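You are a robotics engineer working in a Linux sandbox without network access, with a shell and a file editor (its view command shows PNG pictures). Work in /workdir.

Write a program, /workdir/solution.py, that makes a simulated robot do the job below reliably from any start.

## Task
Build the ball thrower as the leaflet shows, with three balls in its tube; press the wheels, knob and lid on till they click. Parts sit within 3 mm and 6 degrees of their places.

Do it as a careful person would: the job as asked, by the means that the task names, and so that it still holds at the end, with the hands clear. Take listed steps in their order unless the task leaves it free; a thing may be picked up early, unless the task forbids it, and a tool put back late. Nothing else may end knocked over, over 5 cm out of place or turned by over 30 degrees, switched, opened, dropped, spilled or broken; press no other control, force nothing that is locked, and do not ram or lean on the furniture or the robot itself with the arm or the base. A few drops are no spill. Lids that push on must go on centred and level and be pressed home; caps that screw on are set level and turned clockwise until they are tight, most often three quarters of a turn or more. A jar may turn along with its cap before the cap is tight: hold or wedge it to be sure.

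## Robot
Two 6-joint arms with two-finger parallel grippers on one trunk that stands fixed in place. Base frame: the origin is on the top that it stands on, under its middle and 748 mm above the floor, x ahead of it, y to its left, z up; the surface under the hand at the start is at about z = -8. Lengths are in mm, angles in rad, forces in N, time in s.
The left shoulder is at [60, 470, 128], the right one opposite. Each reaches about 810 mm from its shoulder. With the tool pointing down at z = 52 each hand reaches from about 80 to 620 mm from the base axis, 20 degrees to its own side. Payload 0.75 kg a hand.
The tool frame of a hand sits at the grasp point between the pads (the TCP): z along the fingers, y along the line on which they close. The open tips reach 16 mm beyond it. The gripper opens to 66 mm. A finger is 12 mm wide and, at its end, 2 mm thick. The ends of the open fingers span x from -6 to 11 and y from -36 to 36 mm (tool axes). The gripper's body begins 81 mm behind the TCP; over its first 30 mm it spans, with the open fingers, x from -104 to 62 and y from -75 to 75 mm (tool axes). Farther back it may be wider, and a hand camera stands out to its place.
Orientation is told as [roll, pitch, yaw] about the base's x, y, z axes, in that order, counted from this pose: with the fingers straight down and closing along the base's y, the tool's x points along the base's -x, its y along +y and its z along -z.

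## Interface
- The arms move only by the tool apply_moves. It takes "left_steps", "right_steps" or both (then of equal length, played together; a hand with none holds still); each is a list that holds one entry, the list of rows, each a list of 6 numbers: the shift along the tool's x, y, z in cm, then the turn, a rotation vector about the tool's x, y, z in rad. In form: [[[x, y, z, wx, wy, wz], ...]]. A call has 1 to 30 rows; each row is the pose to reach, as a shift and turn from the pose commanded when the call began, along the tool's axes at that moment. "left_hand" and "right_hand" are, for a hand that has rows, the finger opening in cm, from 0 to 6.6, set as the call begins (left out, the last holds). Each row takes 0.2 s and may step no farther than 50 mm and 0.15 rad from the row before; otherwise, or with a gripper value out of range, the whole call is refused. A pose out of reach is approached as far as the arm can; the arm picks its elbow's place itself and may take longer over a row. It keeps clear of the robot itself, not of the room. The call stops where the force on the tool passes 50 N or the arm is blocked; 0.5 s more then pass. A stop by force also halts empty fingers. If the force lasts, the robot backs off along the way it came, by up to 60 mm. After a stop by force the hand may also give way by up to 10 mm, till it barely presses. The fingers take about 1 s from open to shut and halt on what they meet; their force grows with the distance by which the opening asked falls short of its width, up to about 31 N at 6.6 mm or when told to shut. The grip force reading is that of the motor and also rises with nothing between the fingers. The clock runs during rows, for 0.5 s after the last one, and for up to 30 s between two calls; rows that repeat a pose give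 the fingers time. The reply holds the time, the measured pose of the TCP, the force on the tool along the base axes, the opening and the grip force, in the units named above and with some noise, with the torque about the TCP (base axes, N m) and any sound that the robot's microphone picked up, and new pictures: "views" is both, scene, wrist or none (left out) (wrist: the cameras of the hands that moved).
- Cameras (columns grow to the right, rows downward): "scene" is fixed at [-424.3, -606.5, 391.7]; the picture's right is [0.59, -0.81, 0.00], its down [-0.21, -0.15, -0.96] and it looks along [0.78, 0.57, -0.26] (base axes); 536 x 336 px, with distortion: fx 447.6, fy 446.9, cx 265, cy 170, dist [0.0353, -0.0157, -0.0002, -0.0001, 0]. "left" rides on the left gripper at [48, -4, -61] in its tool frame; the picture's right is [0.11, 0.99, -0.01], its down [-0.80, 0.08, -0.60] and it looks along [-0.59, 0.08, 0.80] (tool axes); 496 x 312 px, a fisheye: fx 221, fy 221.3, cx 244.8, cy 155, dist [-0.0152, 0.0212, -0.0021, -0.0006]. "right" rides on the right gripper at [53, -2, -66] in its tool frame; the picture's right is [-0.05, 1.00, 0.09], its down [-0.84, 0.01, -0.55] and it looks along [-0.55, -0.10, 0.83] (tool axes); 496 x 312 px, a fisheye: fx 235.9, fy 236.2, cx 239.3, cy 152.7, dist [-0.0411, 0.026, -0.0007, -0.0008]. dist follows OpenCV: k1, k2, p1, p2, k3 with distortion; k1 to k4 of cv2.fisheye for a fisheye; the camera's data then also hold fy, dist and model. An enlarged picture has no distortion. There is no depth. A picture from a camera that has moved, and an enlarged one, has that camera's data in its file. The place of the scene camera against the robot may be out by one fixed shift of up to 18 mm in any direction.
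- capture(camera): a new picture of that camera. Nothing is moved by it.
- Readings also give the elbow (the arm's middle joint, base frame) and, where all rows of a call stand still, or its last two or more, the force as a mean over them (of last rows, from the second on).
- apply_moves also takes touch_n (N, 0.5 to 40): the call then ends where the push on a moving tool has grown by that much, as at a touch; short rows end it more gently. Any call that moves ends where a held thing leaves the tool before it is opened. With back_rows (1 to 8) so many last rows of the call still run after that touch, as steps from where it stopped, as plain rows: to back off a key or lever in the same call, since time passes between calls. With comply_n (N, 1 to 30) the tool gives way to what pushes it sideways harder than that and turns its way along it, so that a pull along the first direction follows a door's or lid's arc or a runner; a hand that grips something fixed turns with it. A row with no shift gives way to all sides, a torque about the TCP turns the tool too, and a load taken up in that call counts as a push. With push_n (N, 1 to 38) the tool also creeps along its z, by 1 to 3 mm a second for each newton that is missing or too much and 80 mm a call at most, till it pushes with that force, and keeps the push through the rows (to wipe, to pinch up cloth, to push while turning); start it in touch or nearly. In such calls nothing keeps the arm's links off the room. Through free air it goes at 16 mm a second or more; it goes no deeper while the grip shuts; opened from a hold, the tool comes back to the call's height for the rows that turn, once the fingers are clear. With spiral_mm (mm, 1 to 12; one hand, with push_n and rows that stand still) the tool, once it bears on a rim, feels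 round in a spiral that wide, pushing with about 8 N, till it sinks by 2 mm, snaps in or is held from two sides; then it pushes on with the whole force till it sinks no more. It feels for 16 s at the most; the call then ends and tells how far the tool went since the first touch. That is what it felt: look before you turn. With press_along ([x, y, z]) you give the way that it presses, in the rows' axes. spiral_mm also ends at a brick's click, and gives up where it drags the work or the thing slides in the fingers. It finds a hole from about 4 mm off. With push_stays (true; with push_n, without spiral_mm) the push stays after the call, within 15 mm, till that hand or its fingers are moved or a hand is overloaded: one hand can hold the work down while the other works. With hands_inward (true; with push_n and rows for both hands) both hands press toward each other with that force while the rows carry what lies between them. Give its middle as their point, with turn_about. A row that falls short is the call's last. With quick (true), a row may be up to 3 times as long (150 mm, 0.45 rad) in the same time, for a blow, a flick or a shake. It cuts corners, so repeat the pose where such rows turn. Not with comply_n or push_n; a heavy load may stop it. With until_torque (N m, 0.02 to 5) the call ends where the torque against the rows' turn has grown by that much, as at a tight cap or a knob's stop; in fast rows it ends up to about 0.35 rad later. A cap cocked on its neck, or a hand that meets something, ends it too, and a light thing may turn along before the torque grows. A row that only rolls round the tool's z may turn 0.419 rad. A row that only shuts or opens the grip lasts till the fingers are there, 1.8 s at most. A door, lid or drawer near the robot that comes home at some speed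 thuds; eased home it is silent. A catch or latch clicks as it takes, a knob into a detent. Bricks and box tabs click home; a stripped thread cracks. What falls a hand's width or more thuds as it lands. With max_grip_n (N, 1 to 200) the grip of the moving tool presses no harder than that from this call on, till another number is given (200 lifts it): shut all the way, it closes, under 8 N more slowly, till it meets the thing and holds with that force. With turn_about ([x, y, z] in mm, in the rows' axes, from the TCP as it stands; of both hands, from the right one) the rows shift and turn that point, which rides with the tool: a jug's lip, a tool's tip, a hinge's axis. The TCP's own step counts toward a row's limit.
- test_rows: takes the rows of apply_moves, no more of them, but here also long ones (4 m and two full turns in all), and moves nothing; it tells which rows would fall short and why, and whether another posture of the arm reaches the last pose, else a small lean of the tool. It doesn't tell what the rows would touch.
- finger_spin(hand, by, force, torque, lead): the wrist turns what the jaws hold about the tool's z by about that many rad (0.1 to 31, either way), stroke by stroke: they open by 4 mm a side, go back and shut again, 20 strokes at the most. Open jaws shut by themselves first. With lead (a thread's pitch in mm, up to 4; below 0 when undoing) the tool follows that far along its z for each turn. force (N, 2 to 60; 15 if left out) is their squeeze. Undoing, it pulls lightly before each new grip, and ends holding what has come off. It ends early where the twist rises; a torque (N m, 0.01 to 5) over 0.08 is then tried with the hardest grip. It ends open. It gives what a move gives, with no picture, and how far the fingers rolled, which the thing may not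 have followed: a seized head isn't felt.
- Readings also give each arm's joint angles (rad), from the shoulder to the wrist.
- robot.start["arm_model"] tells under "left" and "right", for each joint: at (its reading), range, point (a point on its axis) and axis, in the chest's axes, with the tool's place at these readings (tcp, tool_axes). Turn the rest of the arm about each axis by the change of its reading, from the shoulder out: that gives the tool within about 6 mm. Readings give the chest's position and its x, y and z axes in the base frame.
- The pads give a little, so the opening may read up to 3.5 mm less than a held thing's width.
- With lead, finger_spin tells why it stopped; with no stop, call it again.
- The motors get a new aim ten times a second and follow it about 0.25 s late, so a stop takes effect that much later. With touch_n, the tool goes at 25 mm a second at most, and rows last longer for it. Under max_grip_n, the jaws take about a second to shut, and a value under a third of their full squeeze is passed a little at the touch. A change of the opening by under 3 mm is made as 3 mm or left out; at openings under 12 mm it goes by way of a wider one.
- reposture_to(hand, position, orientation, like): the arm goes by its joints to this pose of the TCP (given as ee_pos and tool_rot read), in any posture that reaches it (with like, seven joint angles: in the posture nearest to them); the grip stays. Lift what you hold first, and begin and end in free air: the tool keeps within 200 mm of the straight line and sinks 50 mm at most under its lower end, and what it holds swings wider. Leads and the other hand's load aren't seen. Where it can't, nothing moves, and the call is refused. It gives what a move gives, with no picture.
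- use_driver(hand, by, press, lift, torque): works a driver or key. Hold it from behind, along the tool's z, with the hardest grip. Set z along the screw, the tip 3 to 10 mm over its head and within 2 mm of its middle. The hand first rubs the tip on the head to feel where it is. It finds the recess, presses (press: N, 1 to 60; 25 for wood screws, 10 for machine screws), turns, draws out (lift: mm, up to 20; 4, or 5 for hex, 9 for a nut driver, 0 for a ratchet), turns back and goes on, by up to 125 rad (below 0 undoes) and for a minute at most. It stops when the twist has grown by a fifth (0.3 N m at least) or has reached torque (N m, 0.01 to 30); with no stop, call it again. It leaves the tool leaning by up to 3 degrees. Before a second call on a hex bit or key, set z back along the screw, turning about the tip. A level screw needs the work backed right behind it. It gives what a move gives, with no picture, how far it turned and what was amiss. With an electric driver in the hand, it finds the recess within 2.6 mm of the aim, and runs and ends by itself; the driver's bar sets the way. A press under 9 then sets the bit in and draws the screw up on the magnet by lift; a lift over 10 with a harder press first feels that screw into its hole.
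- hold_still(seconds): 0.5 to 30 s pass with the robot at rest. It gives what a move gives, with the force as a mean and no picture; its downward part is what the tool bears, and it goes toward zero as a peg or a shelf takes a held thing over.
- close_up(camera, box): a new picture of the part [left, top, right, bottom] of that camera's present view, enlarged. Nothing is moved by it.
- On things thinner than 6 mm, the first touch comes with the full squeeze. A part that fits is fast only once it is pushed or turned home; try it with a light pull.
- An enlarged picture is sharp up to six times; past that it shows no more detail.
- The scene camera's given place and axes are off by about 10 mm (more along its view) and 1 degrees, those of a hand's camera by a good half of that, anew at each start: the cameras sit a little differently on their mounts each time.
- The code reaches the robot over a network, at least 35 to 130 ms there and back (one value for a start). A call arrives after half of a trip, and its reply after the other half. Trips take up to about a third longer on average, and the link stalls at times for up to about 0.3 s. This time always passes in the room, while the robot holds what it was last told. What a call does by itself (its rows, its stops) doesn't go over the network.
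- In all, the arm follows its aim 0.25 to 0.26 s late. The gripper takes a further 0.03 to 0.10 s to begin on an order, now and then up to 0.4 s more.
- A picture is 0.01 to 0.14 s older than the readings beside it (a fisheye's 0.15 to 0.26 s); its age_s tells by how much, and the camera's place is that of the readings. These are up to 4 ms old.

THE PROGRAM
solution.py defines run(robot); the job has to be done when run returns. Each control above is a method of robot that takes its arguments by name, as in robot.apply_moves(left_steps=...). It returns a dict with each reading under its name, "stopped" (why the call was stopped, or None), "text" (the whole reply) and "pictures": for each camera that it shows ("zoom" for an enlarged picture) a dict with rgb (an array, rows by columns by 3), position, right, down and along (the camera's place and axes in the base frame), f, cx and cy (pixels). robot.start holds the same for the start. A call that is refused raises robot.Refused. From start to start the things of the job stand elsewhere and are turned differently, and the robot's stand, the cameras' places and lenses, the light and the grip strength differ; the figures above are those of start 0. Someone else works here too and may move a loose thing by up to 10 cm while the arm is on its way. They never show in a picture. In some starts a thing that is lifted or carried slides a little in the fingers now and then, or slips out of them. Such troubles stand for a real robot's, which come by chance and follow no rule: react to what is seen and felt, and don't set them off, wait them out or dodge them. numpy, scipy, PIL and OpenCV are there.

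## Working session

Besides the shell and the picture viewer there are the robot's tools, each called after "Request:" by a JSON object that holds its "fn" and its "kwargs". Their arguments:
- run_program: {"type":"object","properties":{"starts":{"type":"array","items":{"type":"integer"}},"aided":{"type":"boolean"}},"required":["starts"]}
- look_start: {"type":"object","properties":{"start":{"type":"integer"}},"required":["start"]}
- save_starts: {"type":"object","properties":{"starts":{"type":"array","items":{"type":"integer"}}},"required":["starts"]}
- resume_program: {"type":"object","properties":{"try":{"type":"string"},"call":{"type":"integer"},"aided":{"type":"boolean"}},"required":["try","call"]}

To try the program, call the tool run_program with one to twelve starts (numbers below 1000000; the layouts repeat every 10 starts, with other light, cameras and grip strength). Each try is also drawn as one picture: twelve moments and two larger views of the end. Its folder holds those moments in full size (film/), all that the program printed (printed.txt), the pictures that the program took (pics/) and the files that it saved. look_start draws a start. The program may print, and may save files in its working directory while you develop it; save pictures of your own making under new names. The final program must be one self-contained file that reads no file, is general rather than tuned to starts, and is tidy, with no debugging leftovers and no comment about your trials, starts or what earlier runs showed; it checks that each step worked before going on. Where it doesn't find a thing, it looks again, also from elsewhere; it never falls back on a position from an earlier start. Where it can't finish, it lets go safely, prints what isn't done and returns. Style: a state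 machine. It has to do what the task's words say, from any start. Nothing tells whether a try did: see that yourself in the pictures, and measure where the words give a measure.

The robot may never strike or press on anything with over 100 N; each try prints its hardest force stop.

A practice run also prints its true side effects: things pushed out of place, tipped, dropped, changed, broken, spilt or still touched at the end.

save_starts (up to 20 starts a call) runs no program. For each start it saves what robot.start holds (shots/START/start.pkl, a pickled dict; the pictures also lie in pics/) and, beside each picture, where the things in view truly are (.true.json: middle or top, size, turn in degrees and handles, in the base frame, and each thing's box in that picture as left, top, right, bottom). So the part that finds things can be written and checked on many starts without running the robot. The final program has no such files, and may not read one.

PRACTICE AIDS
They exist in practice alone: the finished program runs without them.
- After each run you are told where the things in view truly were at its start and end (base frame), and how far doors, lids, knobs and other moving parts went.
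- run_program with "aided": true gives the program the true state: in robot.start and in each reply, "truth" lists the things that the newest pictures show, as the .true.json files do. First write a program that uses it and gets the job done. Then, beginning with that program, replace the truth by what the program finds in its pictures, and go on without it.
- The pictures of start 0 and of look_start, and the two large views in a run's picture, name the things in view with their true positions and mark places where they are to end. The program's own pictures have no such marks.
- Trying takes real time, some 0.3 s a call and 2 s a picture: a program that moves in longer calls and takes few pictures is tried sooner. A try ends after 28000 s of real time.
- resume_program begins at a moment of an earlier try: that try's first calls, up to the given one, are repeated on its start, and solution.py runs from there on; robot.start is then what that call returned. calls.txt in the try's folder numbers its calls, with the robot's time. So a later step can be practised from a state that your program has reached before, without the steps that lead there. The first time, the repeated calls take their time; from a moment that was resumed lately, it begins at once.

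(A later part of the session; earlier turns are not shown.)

```bash
cd /workdir && cat build.sh && wc src/*.py
```

```text
#!/bin/sh
# usage: build.sh [tail files]   -> solution.py
cd /workdir && cat src/[a-y]_*.py "$@" > solution.py && python3 -c "import ast;ast.parse(open('solution.py').read())" && wc -l solution.py
  270  1415 11045 src/a_geom.py
  177  1072  9247 src/b_vision.py
  150  1478  9629 src/c_kit.py
  157   984  8278 src/d_kin.py
  149   815  7122 src/e_arm.py
  261  1784 13907 src/f_find.py
  149   866  6884 src/g_plan.py
  183  1218 10636 src/h_bench.py
  387  2038 19450 src/i_job.py
 1883 11670 96198 total
```

```bash
cd /workdir && cat src/f_find.py src/g_plan.py
```

```text
# ---------------------------------------------------------------- finding things anywhere on the table

CELL = 4.0
GRID = np.stack(np.meshgrid(np.arange(-20, 680, CELL), np.arange(-620, 620, CELL), [0.0], indexing="ij"), -1)[:, :, 0]


def around(reach, step, heights=(0.0,)):
    line = np.arange(-(reach // step), reach // step + 1) * step
    return np.array([(x, y, z) for x in line for y in line for z in heights if np.hypot(x, y) <= reach + step / 2])


def best(scored, count):
    return [item for _, item in sorted(scored, key=lambda pair: -pair[0])[:count]]


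def contrast(views, body, others, shifts, width, density=5.0):
    """For each shift of the body, the share of its outline across which the pictures change colour as they should."""
    total, count = np.zeros(len(shifts)), 8
    for view in views:
        outline = Outline(view, body, others, density)
        if not len(outline.local):
            continue
        points = body.world(outline.local)
        pixels = view.project(points)
        pixels = pixels + np.tensordot(shifts, view.project(points + np.eye(3)[:, None]) - pixels, 1)
        aside = outline.across * max(1.3, width * view.focal[0] / norm(view.eye - body.frame[:3, 3]))
        step = sample(view.tones, pixels + aside) - sample(view.tones, pixels - aside)
        expected = TONES[outline.paint[0]] - TONES[outline.paint[1]]
        along = (step * unit(expected)).sum(-1)
        match = np.clip(along / (0.7 * norm(expected) + 1e-6), 0, 1) * (along / (norm(step) + 1e-6)) ** 2
        total += np.where(outline.either, 0.6 * np.minimum(norm(step) / 0.2, 1), match).sum(1)
        count += len(points)
    return total / count


def depth_image(view, others):
    coarse = np.stack(np.meshgrid(*(np.arange(3, size, 6) for size in view.size)), -1)
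    depth = cast([*others, *view.fingers], view.eye, view.rays(coarse.reshape(-1, 2)))[0].reshape(coarse.shape[:2])
    depth = cv2.erode((depth * view.shows(coarse, 0)).astype(np.float32), np.ones((3, 3)))
    return cv2.resize(depth, tuple(view.size), interpolation=cv2.INTER_NEAREST)


def hints(views, marks, table, scale, others=()):
    """Map over the table of how well the views agree on the marks: paint at a height, of a width, in a ring or patch."""
    chart, depths = 1.0, [depth_image(view, others) for view in views]
    for paint, height, width, radius in marks:
        total, weight, points = 0.0, 0.1, GRID + UP * (table + height * scale)
        for view, depth in zip(views, depths):
            window = np.ones((2 * int(0.6 * width * view.focal[0] / max(view.eye[2] - points[0, 0, 2], 90)) + 3,) * 2)
            likeness = cv2.morphologyEx(view.likeness(PAINT[paint]), cv2.MORPH_TOPHAT, window)
            pixels, away = view.project(points), norm(points - view.eye)
            worth = view.shows(pixels) * (sample(depth, pixels) > away) * (300 / np.maximum(away, 200)) ** 3
            total, weight = total + worth * sample(likeness, pixels), weight + worth
        span = np.arange(-int((radius + 2 * width) / CELL), int((radius + 2 * width) / CELL) + 1) * CELL
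        off = (np.hypot(span, span[:, None]) - radius * scale) / width
        core, rim = np.exp(-(off / 0.45) ** 2), np.exp(-off ** 2)
        chart = chart * np.maximum(cv2.filter2D(total / weight, -1, core / core.sum() - 0.8 * rim / rim.sum()), 0)
    return chart


def peaks(chart, apart, count):
    chart = chart.copy()
    for _ in range(count):
        spot = GRID[np.unravel_index(chart.argmax(), chart.shape)]
        chart[norm(GRID - spot) < apart] = -1
        yield spot


def sight_base(view, base, reach, turns, others=()):
    """Searches one view for the base near its supposed pose; gives the best body and its fit."""
    shifts, guesses = around(reach, 6, (-20, 0, 20) if reach > 20 else (0,)), []
    for angle in turns:
        rough = Body(BASE_BULK, base.frame @ flat_pose(0, 0, 0, angle), base.scale)
        scores = contrast([view], rough, others, shifts, 7, density=8)
        guesses.append((scores.max(), shifted(rough.frame, shifts[scores.argmax()])))
    found = []
    for frame in best(guesses, 1 + len(turns) // 8):
        body = Body(base.solids, frame, base.scale)
        found.append((body, Fit([view], body, stiffness(30, 0.08), others, (12, 8, 5, 3, 2))))
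    return max(found, key=lambda pair: pair[1].share * min(pair[1].count, 150))


def find_leaflet(views, base, others):
    """The leaning sheet behind the base, as the plane on which the views agree about its print."""
    prints = []
    for view in views:
        level = np.log(view.smooth[..., 0] + 14)
        detail = np.clip(cv2.GaussianBlur(level, (0, 0), 2) - cv2.GaussianBlur(level, (0, 0), 6), -0.15, 0.15)
        prints.append(detail * (depth_image(view, [base, *others]) > 1000))
    across, height = np.meshgrid(np.arange(-380, 381, 10.0), np.arange(30, 200, 14.0))
    sheet = np.stack([height * LEAFLET_SLOPE, across, height], -1)

    def sharpness(frame):
        pixels = [view.project(apply(frame, sheet)) for view in views]
        seen = np.array([sample(image, at) * view.shows(at) for view, image, at in zip(views, prints, pixels)])
        return (seen.sum(0) ** 2 - (seen ** 2).sum(0)).sum(0)

    frame = max((flat_pose(*base.frame[:3, 3] + (x, 0, 0), yaw) for x in range(90, 320, 12) for yaw in np.arange(-8, 9) * 0.06),
                key=lambda frame: sharpness(frame).sum())
    middle = across[0, np.convolve(np.sqrt(np.maximum(sharpness(frame), 0)), np.ones(int(36 * base.scale)), "same").argmax()]
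    ends = middle + np.array([-230, 230]) * base.scale
    section = ((-8, 0), (190, 0), (285 * LEAFLET_SLOPE - 8, 285), (190, 285))
    return Body([Hull([(x, y, z) for y in ends for x, z in section], "white")], frame)


class Thing(Body):
    """A part of the kit; it is propped where it lies on something uneven."""

    def __init__(self, kind, frame, scale, propped=False):
        super().__init__(kind.solids, frame, scale, kind.creases)
        self.kind, self.propped = kind, propped

    def at(self, frame):
        return Thing(self.kind, frame, self.scale, self.propped)

    def prior(self, aside, yaw, sink=1.5, tilt=0.004):
        """How freely a fit may move it where it lies; turns that change nothing are ruled out."""
        idle = 0.001 if self.kind is BALL else (FAR, FAR, 0.001 if self.kind.round else FAR)
        return (stiffness((aside, aside, sink), (tilt, tilt, yaw), lever=self.middle - self.frame[:3, 3])
                + stiffness(FAR, idle, self.frame))

    @property
    def fallen(self):
        return self.kind is not BALL and (self.propped or tilt_of(self.frame) > 0.4)

    @property
    def heights(self):
        return apply(self.frame, self.skin)[:, 2]

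    @property
    def bulk(self):
        return Body(self.kind.bulk, self.frame, self.scale)

    @property
    def middle(self):
        return self.world(UP * self.kind.size[2] / 2)

    @property
    def skin(self):
        """Points over its bulk, in its own frame."""
        length, width, height = self.kind.size
        if self.kind.round:
            rim = [apply(frame, (length / 2, 0, 0))[:2] for frame in self.kind.turns[::3]]
        else:
            rim = itertools.product(*(np.linspace(-side / 2, side / 2, int(side / 25) + 2) for side in (length, width)))
        return np.array([(x, y, z) for x, y in rim for z in (0, height)]) * self.scale


def visible(view, points, others):
    clear = cast([*others, *view.fingers], view.eye, unit(points - view.eye))[0] > norm(points - view.eye)
    return (clear & view.shows(view.project(points))).mean()


def worth(view, points, others):
    return visible(view, points, others) / norm(points.mean(0) - view.eye)


def best_views(views, points, others, count):
    """The views of one hand that show most of the points from nearest by."""
    ranked = sorted(views, key=lambda view: -worth(view, points, others))
    return [view for view in ranked if view.chain is ranked[0].chain][:count]


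def drawing(bodies, eye, rays):
    """The tone that each ray should see, whether that can be relied on, and the body that it meets."""
    _, paint, normal, owner = cast(bodies, eye, rays)
    plain = (paint != PAINT["finger"]) & ((paint != PAINT["steel"]) | (normal[:, 2] < 0.5))
    upward = np.maximum(normal[:, 2:], 0)
    return tone(PALETTE[paint] * (0.68 + 0.32 * upward) + 12 * upward * (paint == PAINT["black"])[:, None]), plain, owner


def agreement(views, thing, others):
    """Correlation between what the thing would add to the views and what they show beyond the other things."""
    pairs = [np.zeros((0, 2, 3))]
    for view in views:
        half = 0.65 * norm(thing.kind.size) * view.focal[0] / norm(view.eye - thing.middle)
        line = np.arange(-half, half, max(1, half / 45))
        pixels = np.stack(np.meshgrid(line, line), -1) + view.project(thing.middle)
        own = cast([thing], view.eye, view.rays(pixels.reshape(-1, 2)))[3].reshape(len(line), -1) == 0
        pixels = pixels[(cv2.dilate(own.astype(np.uint8), np.ones((7, 7))) > 0) & view.shows(pixels)]
        if len(pixels) < 20:
            continue
        drawn, plain, owner = drawing([thing, *others, *view.fingers], view.eye, view.rays(pixels))
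        backdrop = drawing(others, view.eye, view.rays(pixels))[0]
        if (plain & (owner == 0)).any():
            both = np.stack([drawn - backdrop, sample(view.tones, pixels) - backdrop], 1)[plain]
            pairs.append(both - both.mean(0))
    drawn, seen = np.vstack(pairs).transpose(1, 0, 2)
    return (drawn * seen).sum() / np.sqrt(((drawn ** 2).sum() + 0.2) * ((seen ** 2).sum() + 0.1 * (drawn ** 2).sum() + 0.2))


def match(views, thing, frames, others, reach):
    """The best fit of a thing near any of the poses, and how well it agrees with the views."""
    step = 2 if len(frames) == 1 else 4
    shifts, guesses = around(reach, step, (-8, 0, 8) if thing.propped and len(views) > 1 else (0,)), []
    for frame in frames:
        scores = contrast(views, thing.at(frame), others, shifts, 0.8 * step)
        guesses.append((scores.max(), thing.at(shifted(frame, shifts[scores.argmax()]))))
    guesses = best(guesses, 4)
    for guess in guesses:
        if thing.propped and len(views) > 1:
            Fit(views, guess, guess.prior(20, 0.3, 10, 0.25), others, (14, 10, 7, 5, 3, 2), 3)
        else:
            Fit(views, guess, guess.prior(20, 0.3), others, (5, 3, 2), 3)
    return max(((agreement(views, guess, others), guess) for guess in guesses), key=lambda pair: pair[0])


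def find_swing(shot, thing, tool, others):
    """The best fit of a held thing that may have swung about the line between the pads."""
    shifts, guesses, pinch = np.outer(np.arange(-12, 7, 2), UP), [], apply(tool, PINCH)
    for angle in np.arange(-13, 14) * 0.06:
        frame = tool @ pose(PINCH, (0, angle, 0)) @ pose(-PINCH) @ inverse(tool) @ thing.frame
        scores = contrast([shot], thing.at(frame), others, shifts, 2, density=8)
        guesses.append((scores.max(), shifted(frame, shifts[scores.argmax()])))
    fits = [Fit([shot], thing.at(frame), stiffness((0.4, 0.3, 4), (0.002, 0.15, 0.002), tool, pinch - frame[:3, 3]),
                others, (10, 6, 4, 2)) for frame in best(guesses, 3)]
    return max(fits, key=lambda fit: fit.share)


def match_at(views, thing, spot, rest, others, reach):
    size = thing.kind.size
    near = best_views(views, spot + around(size[:2].max() / 2, 10, (0, 2 * norm(rest))), others, 4)
    return match(near, thing, thing.kind.poses(spot, rest, thing.scale, 12 / size.max()), others, reach)


def candidates(views, kind, table, scale, others, count):
    """Fits of a part that stands upright on the table, or of a ball on its holder."""
    chart = hints(views, kind.marks, table, scale, others)
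    for other in others:
        chart[other.distance(GRID + UP * (table + 15)) < 5] = 0
    for spot in peaks(chart, max(36, kind.size[:2].mean() * 0.7), count):
        spot = spot + UP * (table + (10 * scale if kind is BALL else 0))
        yield match_at(views, Thing(kind, None, scale), spot, kind.rests[0], others, 12 + np.ptp(kind.size[:2]) / 2)


def strays(views, kind, base, others, count):
    """Fits of a part that has fallen on any face, on the table or on the base."""
    table, scale = base.frame[2, 3], base.scale
    over_base = base.distance(GRID + UP * (table + 15)) < 5
    for propped, floor in ((False, table), (True, table + (DECK + 4) * scale)):
        chart = hints(views, [(kind.marks[0][0], 0.7 * kind.size.min(), 30, 0)], floor, scale, others) * (over_base == propped)
        for spot, rest in itertools.product(peaks(chart, 20 + kind.size.max() / 2, count - propped), kind.rests):
            yield match_at(views, Thing(kind, None, scale, propped), spot + UP * floor, rest, others, kind.size.max() / 2)


def identify(views, suspect, table, others):
    """How a part lies, flat on the table or propped up, by pictures from near by; and how sure that is."""
    kind, scale, found = suspect.kind, suspect.scale, [match(views, suspect, [suspect.frame], others, 8)]
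    slants = [unit(one) + unit(other) for one, other in itertools.combinations(kind.rests, 2) if one @ other == 0]
    for propped, rest in [(False, rest) for rest in kind.rests] + [(True, rest) for rest in (*kind.rests, *slants)]:
        spot = np.r_[suspect.middle[:2], suspect.middle[2] - norm(rest) * scale if propped else table]
        found.append(match(views, Thing(kind, None, scale, propped), kind.poses(spot, rest, scale, 12 / kind.size.max()), others, 16))

    def detail(thing):
        fit = Fit(views, Body(kind.solids, thing.frame, scale, True), thing.prior(2, 0.02), others, (3, 2), 3)
        return fit.count * fit.share ** 0.3 * (0.85 if thing.propped else 1)

    bar = max(score for score, _ in found) - 0.08
    return max((pair for pair in found if pair[0] > bar), key=lambda pair: detail(pair[1]))


# ---------------------------------------------------------------- choosing grips and routes

LEANS = np.array([0, 0.12, 0.24, 0.36, 0.48, 0.62, -0.12, -0.24, -0.36, -0.48, -0.62])
ALL_ROUND = np.arange(64) * np.pi / 32
HOPELESS = 50.0


def carried(frames, points):
    return points @ np.swapaxes(frames[..., :3, :3], -1, -2) + frames[..., None, :3, 3]


def clearance(points, obstacles):
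    return np.min([obstacle.distance(points).min(-1) for obstacle in obstacles], axis=0)


class Hold:
    """A way to hold a part: the tool's pose in the part's frame, and the part's width between the fingers."""

    def __init__(self, frame, width, cost=0.0):
        self.frame, self.width, self.cost, self.opening = frame, width, cost, np.clip(width + 16, 36, WIDE)


@functools.lru_cache(None)
def holds_for(kind, scale, fallen):
    """Holds from above; for a part that has fallen, from all round."""
    holds = [Hold(pose(np.multiply(point, scale), vector) @ tool_pose((0, 0, 0), 0, lean) @ pose(-PINCH), width * scale,
                  norm(point[:2]) / (8 + kind.size.max() / 8) + width / 100)
             for point, vector, width in kind.grips + (kind.pivots if fallen else []) for lean in (ALL_ROUND if fallen else LEANS)]
    part = Thing(kind, np.eye(4), scale)
    return [hold for hold in holds if clearance(apply(hold.frame, hand_points(hold.width + 16)), [part]) > 5]


def reach_costs(arm, holds, frames, obstacles, table):
    """For each hold and each pose of a part, how awkward it is to reach and how near the hand comes to other things."""
    tools = frames[None] @ np.array([hold.frame for hold in holds])[:, None]
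    leeway = np.minimum(arm.chain.leeway(tools), arm.chain.leeway(pose(UP * 40) @ tools))
    costs = 5 * np.maximum(0.45 - leeway, 0) + 6 * (1 + tools[..., 2, 2]) + 20 * tools[..., 2, 1] ** 2
    for tool in arm.shunned:
        costs += 8 * np.exp(-(((tools - tool) * (2, 2, 2, 0.03)) ** 2).sum((-1, -2)))
    fit = (leeway > 0.1) & (tools[..., 2, 2] < 0.1)
    if fit.any():
        hands = np.array([hand_points(hold.opening) for hold in holds])[fit.nonzero()[0]]
        points = carried(tools[fit], hands)
        room = np.minimum(clearance(points, obstacles), points[:, hands[0, :, 2] < -20, 2].min(1) - table - 3)
        costs[fit] += np.interp(room, (-30, -2, 1, 4, 10, 25), (500, HOPELESS, 12, 3, 0.5, 0))
        costs[fit] += 0.05 * np.abs(arm.chain.angles(tools[fit])[:, 5])
    return np.where(fit, costs, np.inf)


class Access:
    """The cost, for each arm, hold and like-looking turn, of having a thing in hand at one pose."""

    def __init__(self, arms, thing, frame, obstacles, table):
        self.arms, self.thing, self.frames = arms, thing, frame @ thing.kind.turns
        self.holds, self.confirmed = holds_for(thing.kind, thing.scale, thing.fallen), set()
        self.costs = np.array([reach_costs(arm, self.holds, self.frames, obstacles, table) for arm in arms])
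        self.costs += [[hold.cost / 2] for hold in self.holds]
        self.least = self.costs.min(2)

    def frame(self, choice):
        return self.frames[self.costs[choice].argmin()]

    def confirm(self, choice):
        """Asks the robot about the best pose for this arm and hold; tells whether its cost stands."""
        index, hold = (*choice, self.costs[choice].argmin()), self.holds[choice[1]]
        extra = 0 if index in self.confirmed else self.arms[choice[0]].crowding(self.frame(choice) @ hold.frame, hold.opening)
        self.costs[index] += extra
        self.least = self.costs.min(2)
        self.confirmed.add(index)
        return extra == 0


class Leg:
    """One arm taking a thing from one pose to another."""

    def __init__(self, start, goal):
        self.start, self.goal = start, goal

    @property
    def costs(self):
        return self.start.least + self.goal.least

    @property
    def choice(self):
        return np.unravel_index(self.costs.argmin(), self.costs.shape)

    def confirm(self):
        return self.start.confirm(self.choice) and self.goal.confirm(self.choice)


def legs_by(*stops):
    return [Leg(start, goal) for start, goal in zip(stops, stops[1:])]


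def cost_of(legs):
    return sum(leg.costs.min() + 4 for leg in legs) - 4 if legs else np.inf


def cheapest(plans):
    """The cost of the best of these lists of legs, and that list."""
    while True:
        legs = min(plans, key=cost_of, default=[])
        if cost_of(legs) > HOPELESS or all(leg.confirm() for leg in legs):
            return cost_of(legs), legs


def free_places(thing, rest, table, shoulders, obstacles):
    """Poses on the table with room for the thing to rest on this face, as near to all of these shoulders as may be."""
    spots = GRID + UP * (table + 5)
    room = np.min([obstacle.distance(spots) for obstacle in obstacles], axis=0) - thing.kind.size[:2].min() / 2
    reach = np.max([norm(spots - shoulder) for shoulder in shoulders], axis=0).clip(350)
    chart = 1000 + 5 * np.minimum(room, 70 if thing.fallen else 40) - reach
    chart *= (room > 10) & (np.abs(GRID[..., 0] - 290) < 210) & (np.abs(GRID[..., 1]) < 300)
    for spot in peaks(chart, 60, 6):
        for frame in thing.kind.poses(spot + UP * table, rest, thing.scale, 0.524):
            if clearance(apply(frame, thing.skin), obstacles) > 10:
                yield frame


def route(arm, goal, points, obstacles, table):
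    """Up, across and down, no higher than the things in the way demand."""
    start, routes, chain = arm.tool, [], arm.chain
    for height in max(start[2, 3], goal[2, 3]) + np.arange(0, 260, 20):
        corners = [chain.within_reach(raised(end, height - end[2, 3])) for end in (start, goal)]
        tools = np.array([chain.tool(read + chain.offsets) for read in chain.line(*corners, 15)])
        swept = carried(tools, points)
        routes.append((min(clearance(swept, obstacles).min(), swept[..., 2].min() - table + 10), corners))
        if routes[-1][0] > 25 or height > 380:
            break
    return max(routes, key=lambda pair: pair[0])[1] + [goal]


class SocketSearch:
    """Where a socket may truly lie (x, y, yaw), given the places at which the part has come down on its rim."""

    def __init__(self, kind, tool):
        lever = 0.0 if kind.round else kind.size[:2].max() / 2
        spread = np.random.default_rng(0).standard_t(4, (700, 3)).clip(-5, 5) * (1.0, 0.7, 0.004)
        self.guesses = spread @ turn(UP * yaw_of(tool @ pose(vector=(0, np.pi, 0)))).T * (1, 1, not kind.round)
        self.metric, self.odds = np.array([1, 1, lever]), np.ones(len(spread))
        self.nearness = np.exp(-(norm((self.guesses[:, None] - self.guesses) * self.metric) / 1.1) ** 2)

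    def best(self):
        return self.guesses[(self.nearness @ self.odds).argmax()]

    def rule_out(self, place):
        self.odds *= 1 - 0.85 * np.exp(-(norm((self.guesses - place) * self.metric) / 0.9) ** 4)
```

```bash
cd /workdir && cat src/h_bench.py
```

```text
# ---------------------------------------------------------------- what is known of the bench

SURE = {WHEEL: 0.5, GUARD: 0.55, RAMP: 0.58, BALL: 0.45, HOLDER: 0.35, LID: 0.5,
        BATTERY: 0.4, CHUTE: 0.55, MOTOR: 0.48, TUBE: 0.18, KNOB: 0.55}
SURE_NEAR = {TUBE: 0.3, BATTERY: 0.5, MOTOR: 0.55}


class Bench:
    """The base, the loose parts, the fitted parts and what else must not be hit."""

    def __init__(self, arms):
        self.arms, self.chains, self.base = arms, [arm.chain for arm in arms], Body(base_solids(), np.eye(4))
        self.loose, self.fitted, self.fixtures = [], [], [STAND]

    @property
    def table(self):
        return self.base.frame[2, 3]

    @property
    def scale(self):
        return self.base.scale

    @property
    def block(self):
        return Body(BASE_BULK, self.base.frame, self.scale)

    def seat(self, step):
        return self.base.frame @ pose(step.seat * self.scale)

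    def parts(self, *but):
        return ([Thing(step.kind, self.seat(step), self.scale) for step in self.fitted]
                + [thing for thing in self.loose if thing not in but])

    def of_kind(self, kind):
        return [thing for thing in self.loose if thing.kind is kind]

    def obstacles(self, *but):
        return [self.block, *self.fixtures] + [thing.bulk for thing in self.parts(*but)]

    def backdrop(self, *but):
        return [self.base, STAND, *self.parts(*but)]

    def calibrate(self, shots):
        """Finds the base, and by it the scale of the kit, the table's height and the errors of both arms."""
        chart = hints(shots, [("blue", DECK, 220, 0)], 0, 1) * (np.abs(GRID[..., 1]) < 320)
        self.base.frame = pose(next(peaks(chart, 100, 1)))
        deck, mounts, sightings = self.base.world(around(120, 20, (DECK,))), [chain.mount for chain in self.chains], []
        for shot in sorted(shots, key=lambda shot: -worth(shot, deck, ())):
            known = min(sum(sighting.chain is shot.chain for sighting in sightings), 3)
            turns = np.arange(48) * np.pi / 24 if not sightings else (0,) if known == 3 else (-0.1, 0, 0.1)
            seen, fit = sight_base(shot, self.base, (80, 40, 40, 12)[known], turns)
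            if fit.share < 0.55 or fit.count < 60:
                continue
            if not sightings:
                self.base.frame = flat_pose(*seen.frame[:3, 3], yaw_of(seen.frame))
            sightings.append(Sighting(shot, seen, fit))
            for chain, mount in zip(self.chains, mounts):
                chain.offsets, chain.mount = np.zeros(6), mount
            calibrate(self.chains, sightings, self.base)
            for other in shots:
                other.place()
        return all(sum(sighting.chain is chain for sighting in sightings) >= 5 for chain in self.chains)

    def sight(self, shot):
        """The base as this shot shows it, or None; the bench follows where it has slid to."""
        seen = Body(self.base.solids, self.base.frame, self.scale)
        fit = Fit([shot], seen, stiffness((5, 5, 2), (0.008, 0.008, 0.03)), self.parts(), (10, 5, 3, 2))
        if fit.share < 0.5 or fit.count < 40:
            return None
        self.base.frame = flat_pose(*seen.frame[:2, 3], self.table, yaw_of(seen.frame))
        return seen

    def sits(self, shot, step, thing, sure):
        """Whether the shot shows the thing down in its seat."""
        base, others = self.sight(shot) or self.base, self.backdrop(thing)
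        thing.frame = seat = base.frame @ pose(step.seat * self.scale)
        aside = 2 if step.fall or step.kind is GUARD else 0.3
        Fit([shot], thing, stiffness((aside, aside, 4), 0.004), others, (10, 5, 3, 2))
        near = norm(gap(thing.frame, seat)[:3]) < (9 if step.fall else 4)
        return near and agreement([shot], thing, others) > sure

    def is_home(self, thing, step):
        """Whether a part lies in its seat already and needs no press."""
        misses = [gap(thing.frame, seat) * (1, 1, 1, 50, 50, 25) for seat in self.seat(step) @ thing.kind.turns]
        return step.fast and norm(np.array(misses)).min() < (12 if step.fall else 5)

    def still_sits(self, shots, step):
        """Whether a fitted part is in its seat, as far as these shots can tell."""
        fitted, thing = self.fitted, Thing(step.kind, self.seat(step), self.scale)
        self.fitted, points = [other for other in fitted if other is not step], apply(thing.frame, thing.skin)
        clear = [(worth(shot, points, self.backdrop()), shot) for shot in shots if visible(shot, points, self.backdrop()) > 0.45]
        sits = len(clear) < 2 or any(self.sits(shot, step, thing, SURE[step.kind]) for shot in best(clear, 6))
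        self.fitted = fitted
        return sits

    def relocate(self, shots):
        """Finds the base again, also if it has been moved."""
        frame, deck = self.base.frame, self.base.world(around(120, 20, (DECK,)))
        for shot in sorted(shots, key=lambda shot: -worth(shot, deck, ()))[:4]:
            seen, _ = sight_base(shot, self.base, 120, np.arange(-6, 7) * 0.12)
            self.base.frame = flat_pose(*seen.frame[:2, 3], self.table, yaw_of(seen.frame))
            if self.sight(shot):
                return True
            self.base.frame = frame
        return False

    def find_parts(self, shots, kinds):
        """Searches the whole table for these parts, and the places where they were last seen."""
        known, self.loose, self.fixtures = self.loose, [], [STAND]
        for kind, sure in SURE.items():
            if kind is BATTERY:
                self.fixtures.append(find_leaflet(shots, self.block, self.parts()))
            others, wanted = [self.block, *self.fixtures, *self.parts()], kinds.count(kind)
            found = list(candidates(shots, kind, self.table, self.scale, others, wanted + 3)) if wanted else []
            found += [match(best_views(shots, apply(thing.frame, thing.skin), others, 4), thing, [thing.frame], others, 12)
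                      for thing in known if thing.kind is kind]
            for score, thing in sorted(found, key=lambda pair: -pair[0]):
                if wanted and score > sure and (kind is HOLDER or all(other.bulk.distance(thing.middle) > 5 for other in self.loose)):
                    self.loose.append(thing)
                    wanted -= 1

    def suspects(self, shots, step):
        """Where the part for this step may have got to, the likeliest place first."""
        kind, scale, others = step.kind, self.scale, [self.base, *self.fixtures, *self.parts(*self.of_kind(step.kind))]
        found = [*candidates(shots, kind, self.table, scale, others, 4), *strays(shots, kind, self.base, others, 4)]
        found += [match(best_views(shots, apply(thing.frame, thing.skin), others, 4), thing, [thing.frame], others, 6)
                  for thing in [*self.of_kind(kind), Thing(kind, self.seat(step), scale)]]
        ranked = best(found, len(found))
        return [thing for n, thing in enumerate(ranked) if all(other.bulk.distance(thing.middle) > 8 for other in ranked[:n])]

    def resting_place(self, arm, thing, hold, origin):
        """Where to put a thing down again as it is now held: best where it came from."""
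        obstacles, kind = self.obstacles(thing), thing.kind
        spare = free_places(thing, kind.rests[0], self.table, [arm.chain.shoulder], obstacles)
        places = np.vstack([[origin.frame]] + [place @ kind.turns for place in spare])
        costs = reach_costs(arm, [hold], places, obstacles, self.table)[0]
        return origin.frame if kind is BALL or costs[0] < min(costs.min() + 3, HOPELESS) else places[costs.argmin()]

    def access(self, thing, frame, *gone):
        return Access(self.arms, thing, frame, self.obstacles(thing, *gone), self.table)

    def stops(self, thing, rests, arms, *barred):
        """Places on the table at which these arms can put a thing down on these faces."""
        shoulders, obstacles = [arm.chain.shoulder for arm in arms], [*self.obstacles(thing), *barred]
        return [self.access(thing, place) for rest in rests for place in free_places(thing, rest, self.table, shoulders, obstacles)]

    def plan_righting(self, start):
        """The legs that stand a fallen part upright on the table, if need be by way of its other faces."""
        thing, rests = start.thing, start.thing.kind.rests
        tails = [[stop] for arm in self.arms for stop in self.stops(thing, rests[:1], [arm])]
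        if cheapest([legs_by(start, *tail) for tail in tails])[0] > 12:
            halts = [stop for arm in self.arms for stop in self.stops(thing, rests[1:], [arm])]
            for _ in range(2):
                tails += [min(([halt, *tail] for tail in tails), key=lambda way: cost_of(legs_by(*way))) for halt in halts]
        return cheapest([legs_by(start, *tail) for tail in tails])[1]

    def plan_move(self, thing, seat, *gone):
        """The legs that bring a part to its seat, at once or by way of the table."""
        start, goal = self.access(thing, thing.frame, *gone), self.access(thing, seat, *gone)
        plans = [legs_by(start, goal)]
        if start.costs.min() < HOPELESS and thing.fallen:
            return self.plan_righting(start)
        if start.costs.min() < HOPELESS and cheapest(plans)[0] > 7:
            plans += [legs_by(start, stop, goal) for stop in self.stops(thing, thing.kind.rests[:1], self.arms)]
        return cheapest(plans)[1]

    def plan_aside(self, neighbour, thing):
        arm = min(self.arms, key=lambda arm: norm(arm.chain.shoulder - neighbour.middle))
        start, barred = self.access(neighbour, neighbour.frame), Body([disc(130, 200, 1, "table")], pose((*thing.middle[:2], self.table)))
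        return cheapest([legs_by(start, stop) for stop in self.stops(neighbour, neighbour.kind.rests[:1], [arm], barred)])[1]

    def plan(self, step):
        """The cheapest way on with this step, for which a neighbour of the part may have to be set aside first."""
        things, seat = self.of_kind(step.kind), raised(self.seat(step), step.fall * self.scale)
        things = [thing for thing in things if thing.fallen or thing.heights.min() > self.table + 20][:1] or things
        plans = [self.plan_move(thing, seat) for thing in things]
        for thing, other in itertools.product(things, self.loose):
            movable = other.kind not in (HOLDER, BALL, thing.kind) and norm(other.middle - thing.middle) < 180
            if movable and cheapest(plans)[0] > (30 if thing.fallen else 10) and (aside := self.plan_aside(other, thing)):
                plans.append(aside + self.plan_move(thing, seat, other))
        return cheapest(plans)
```

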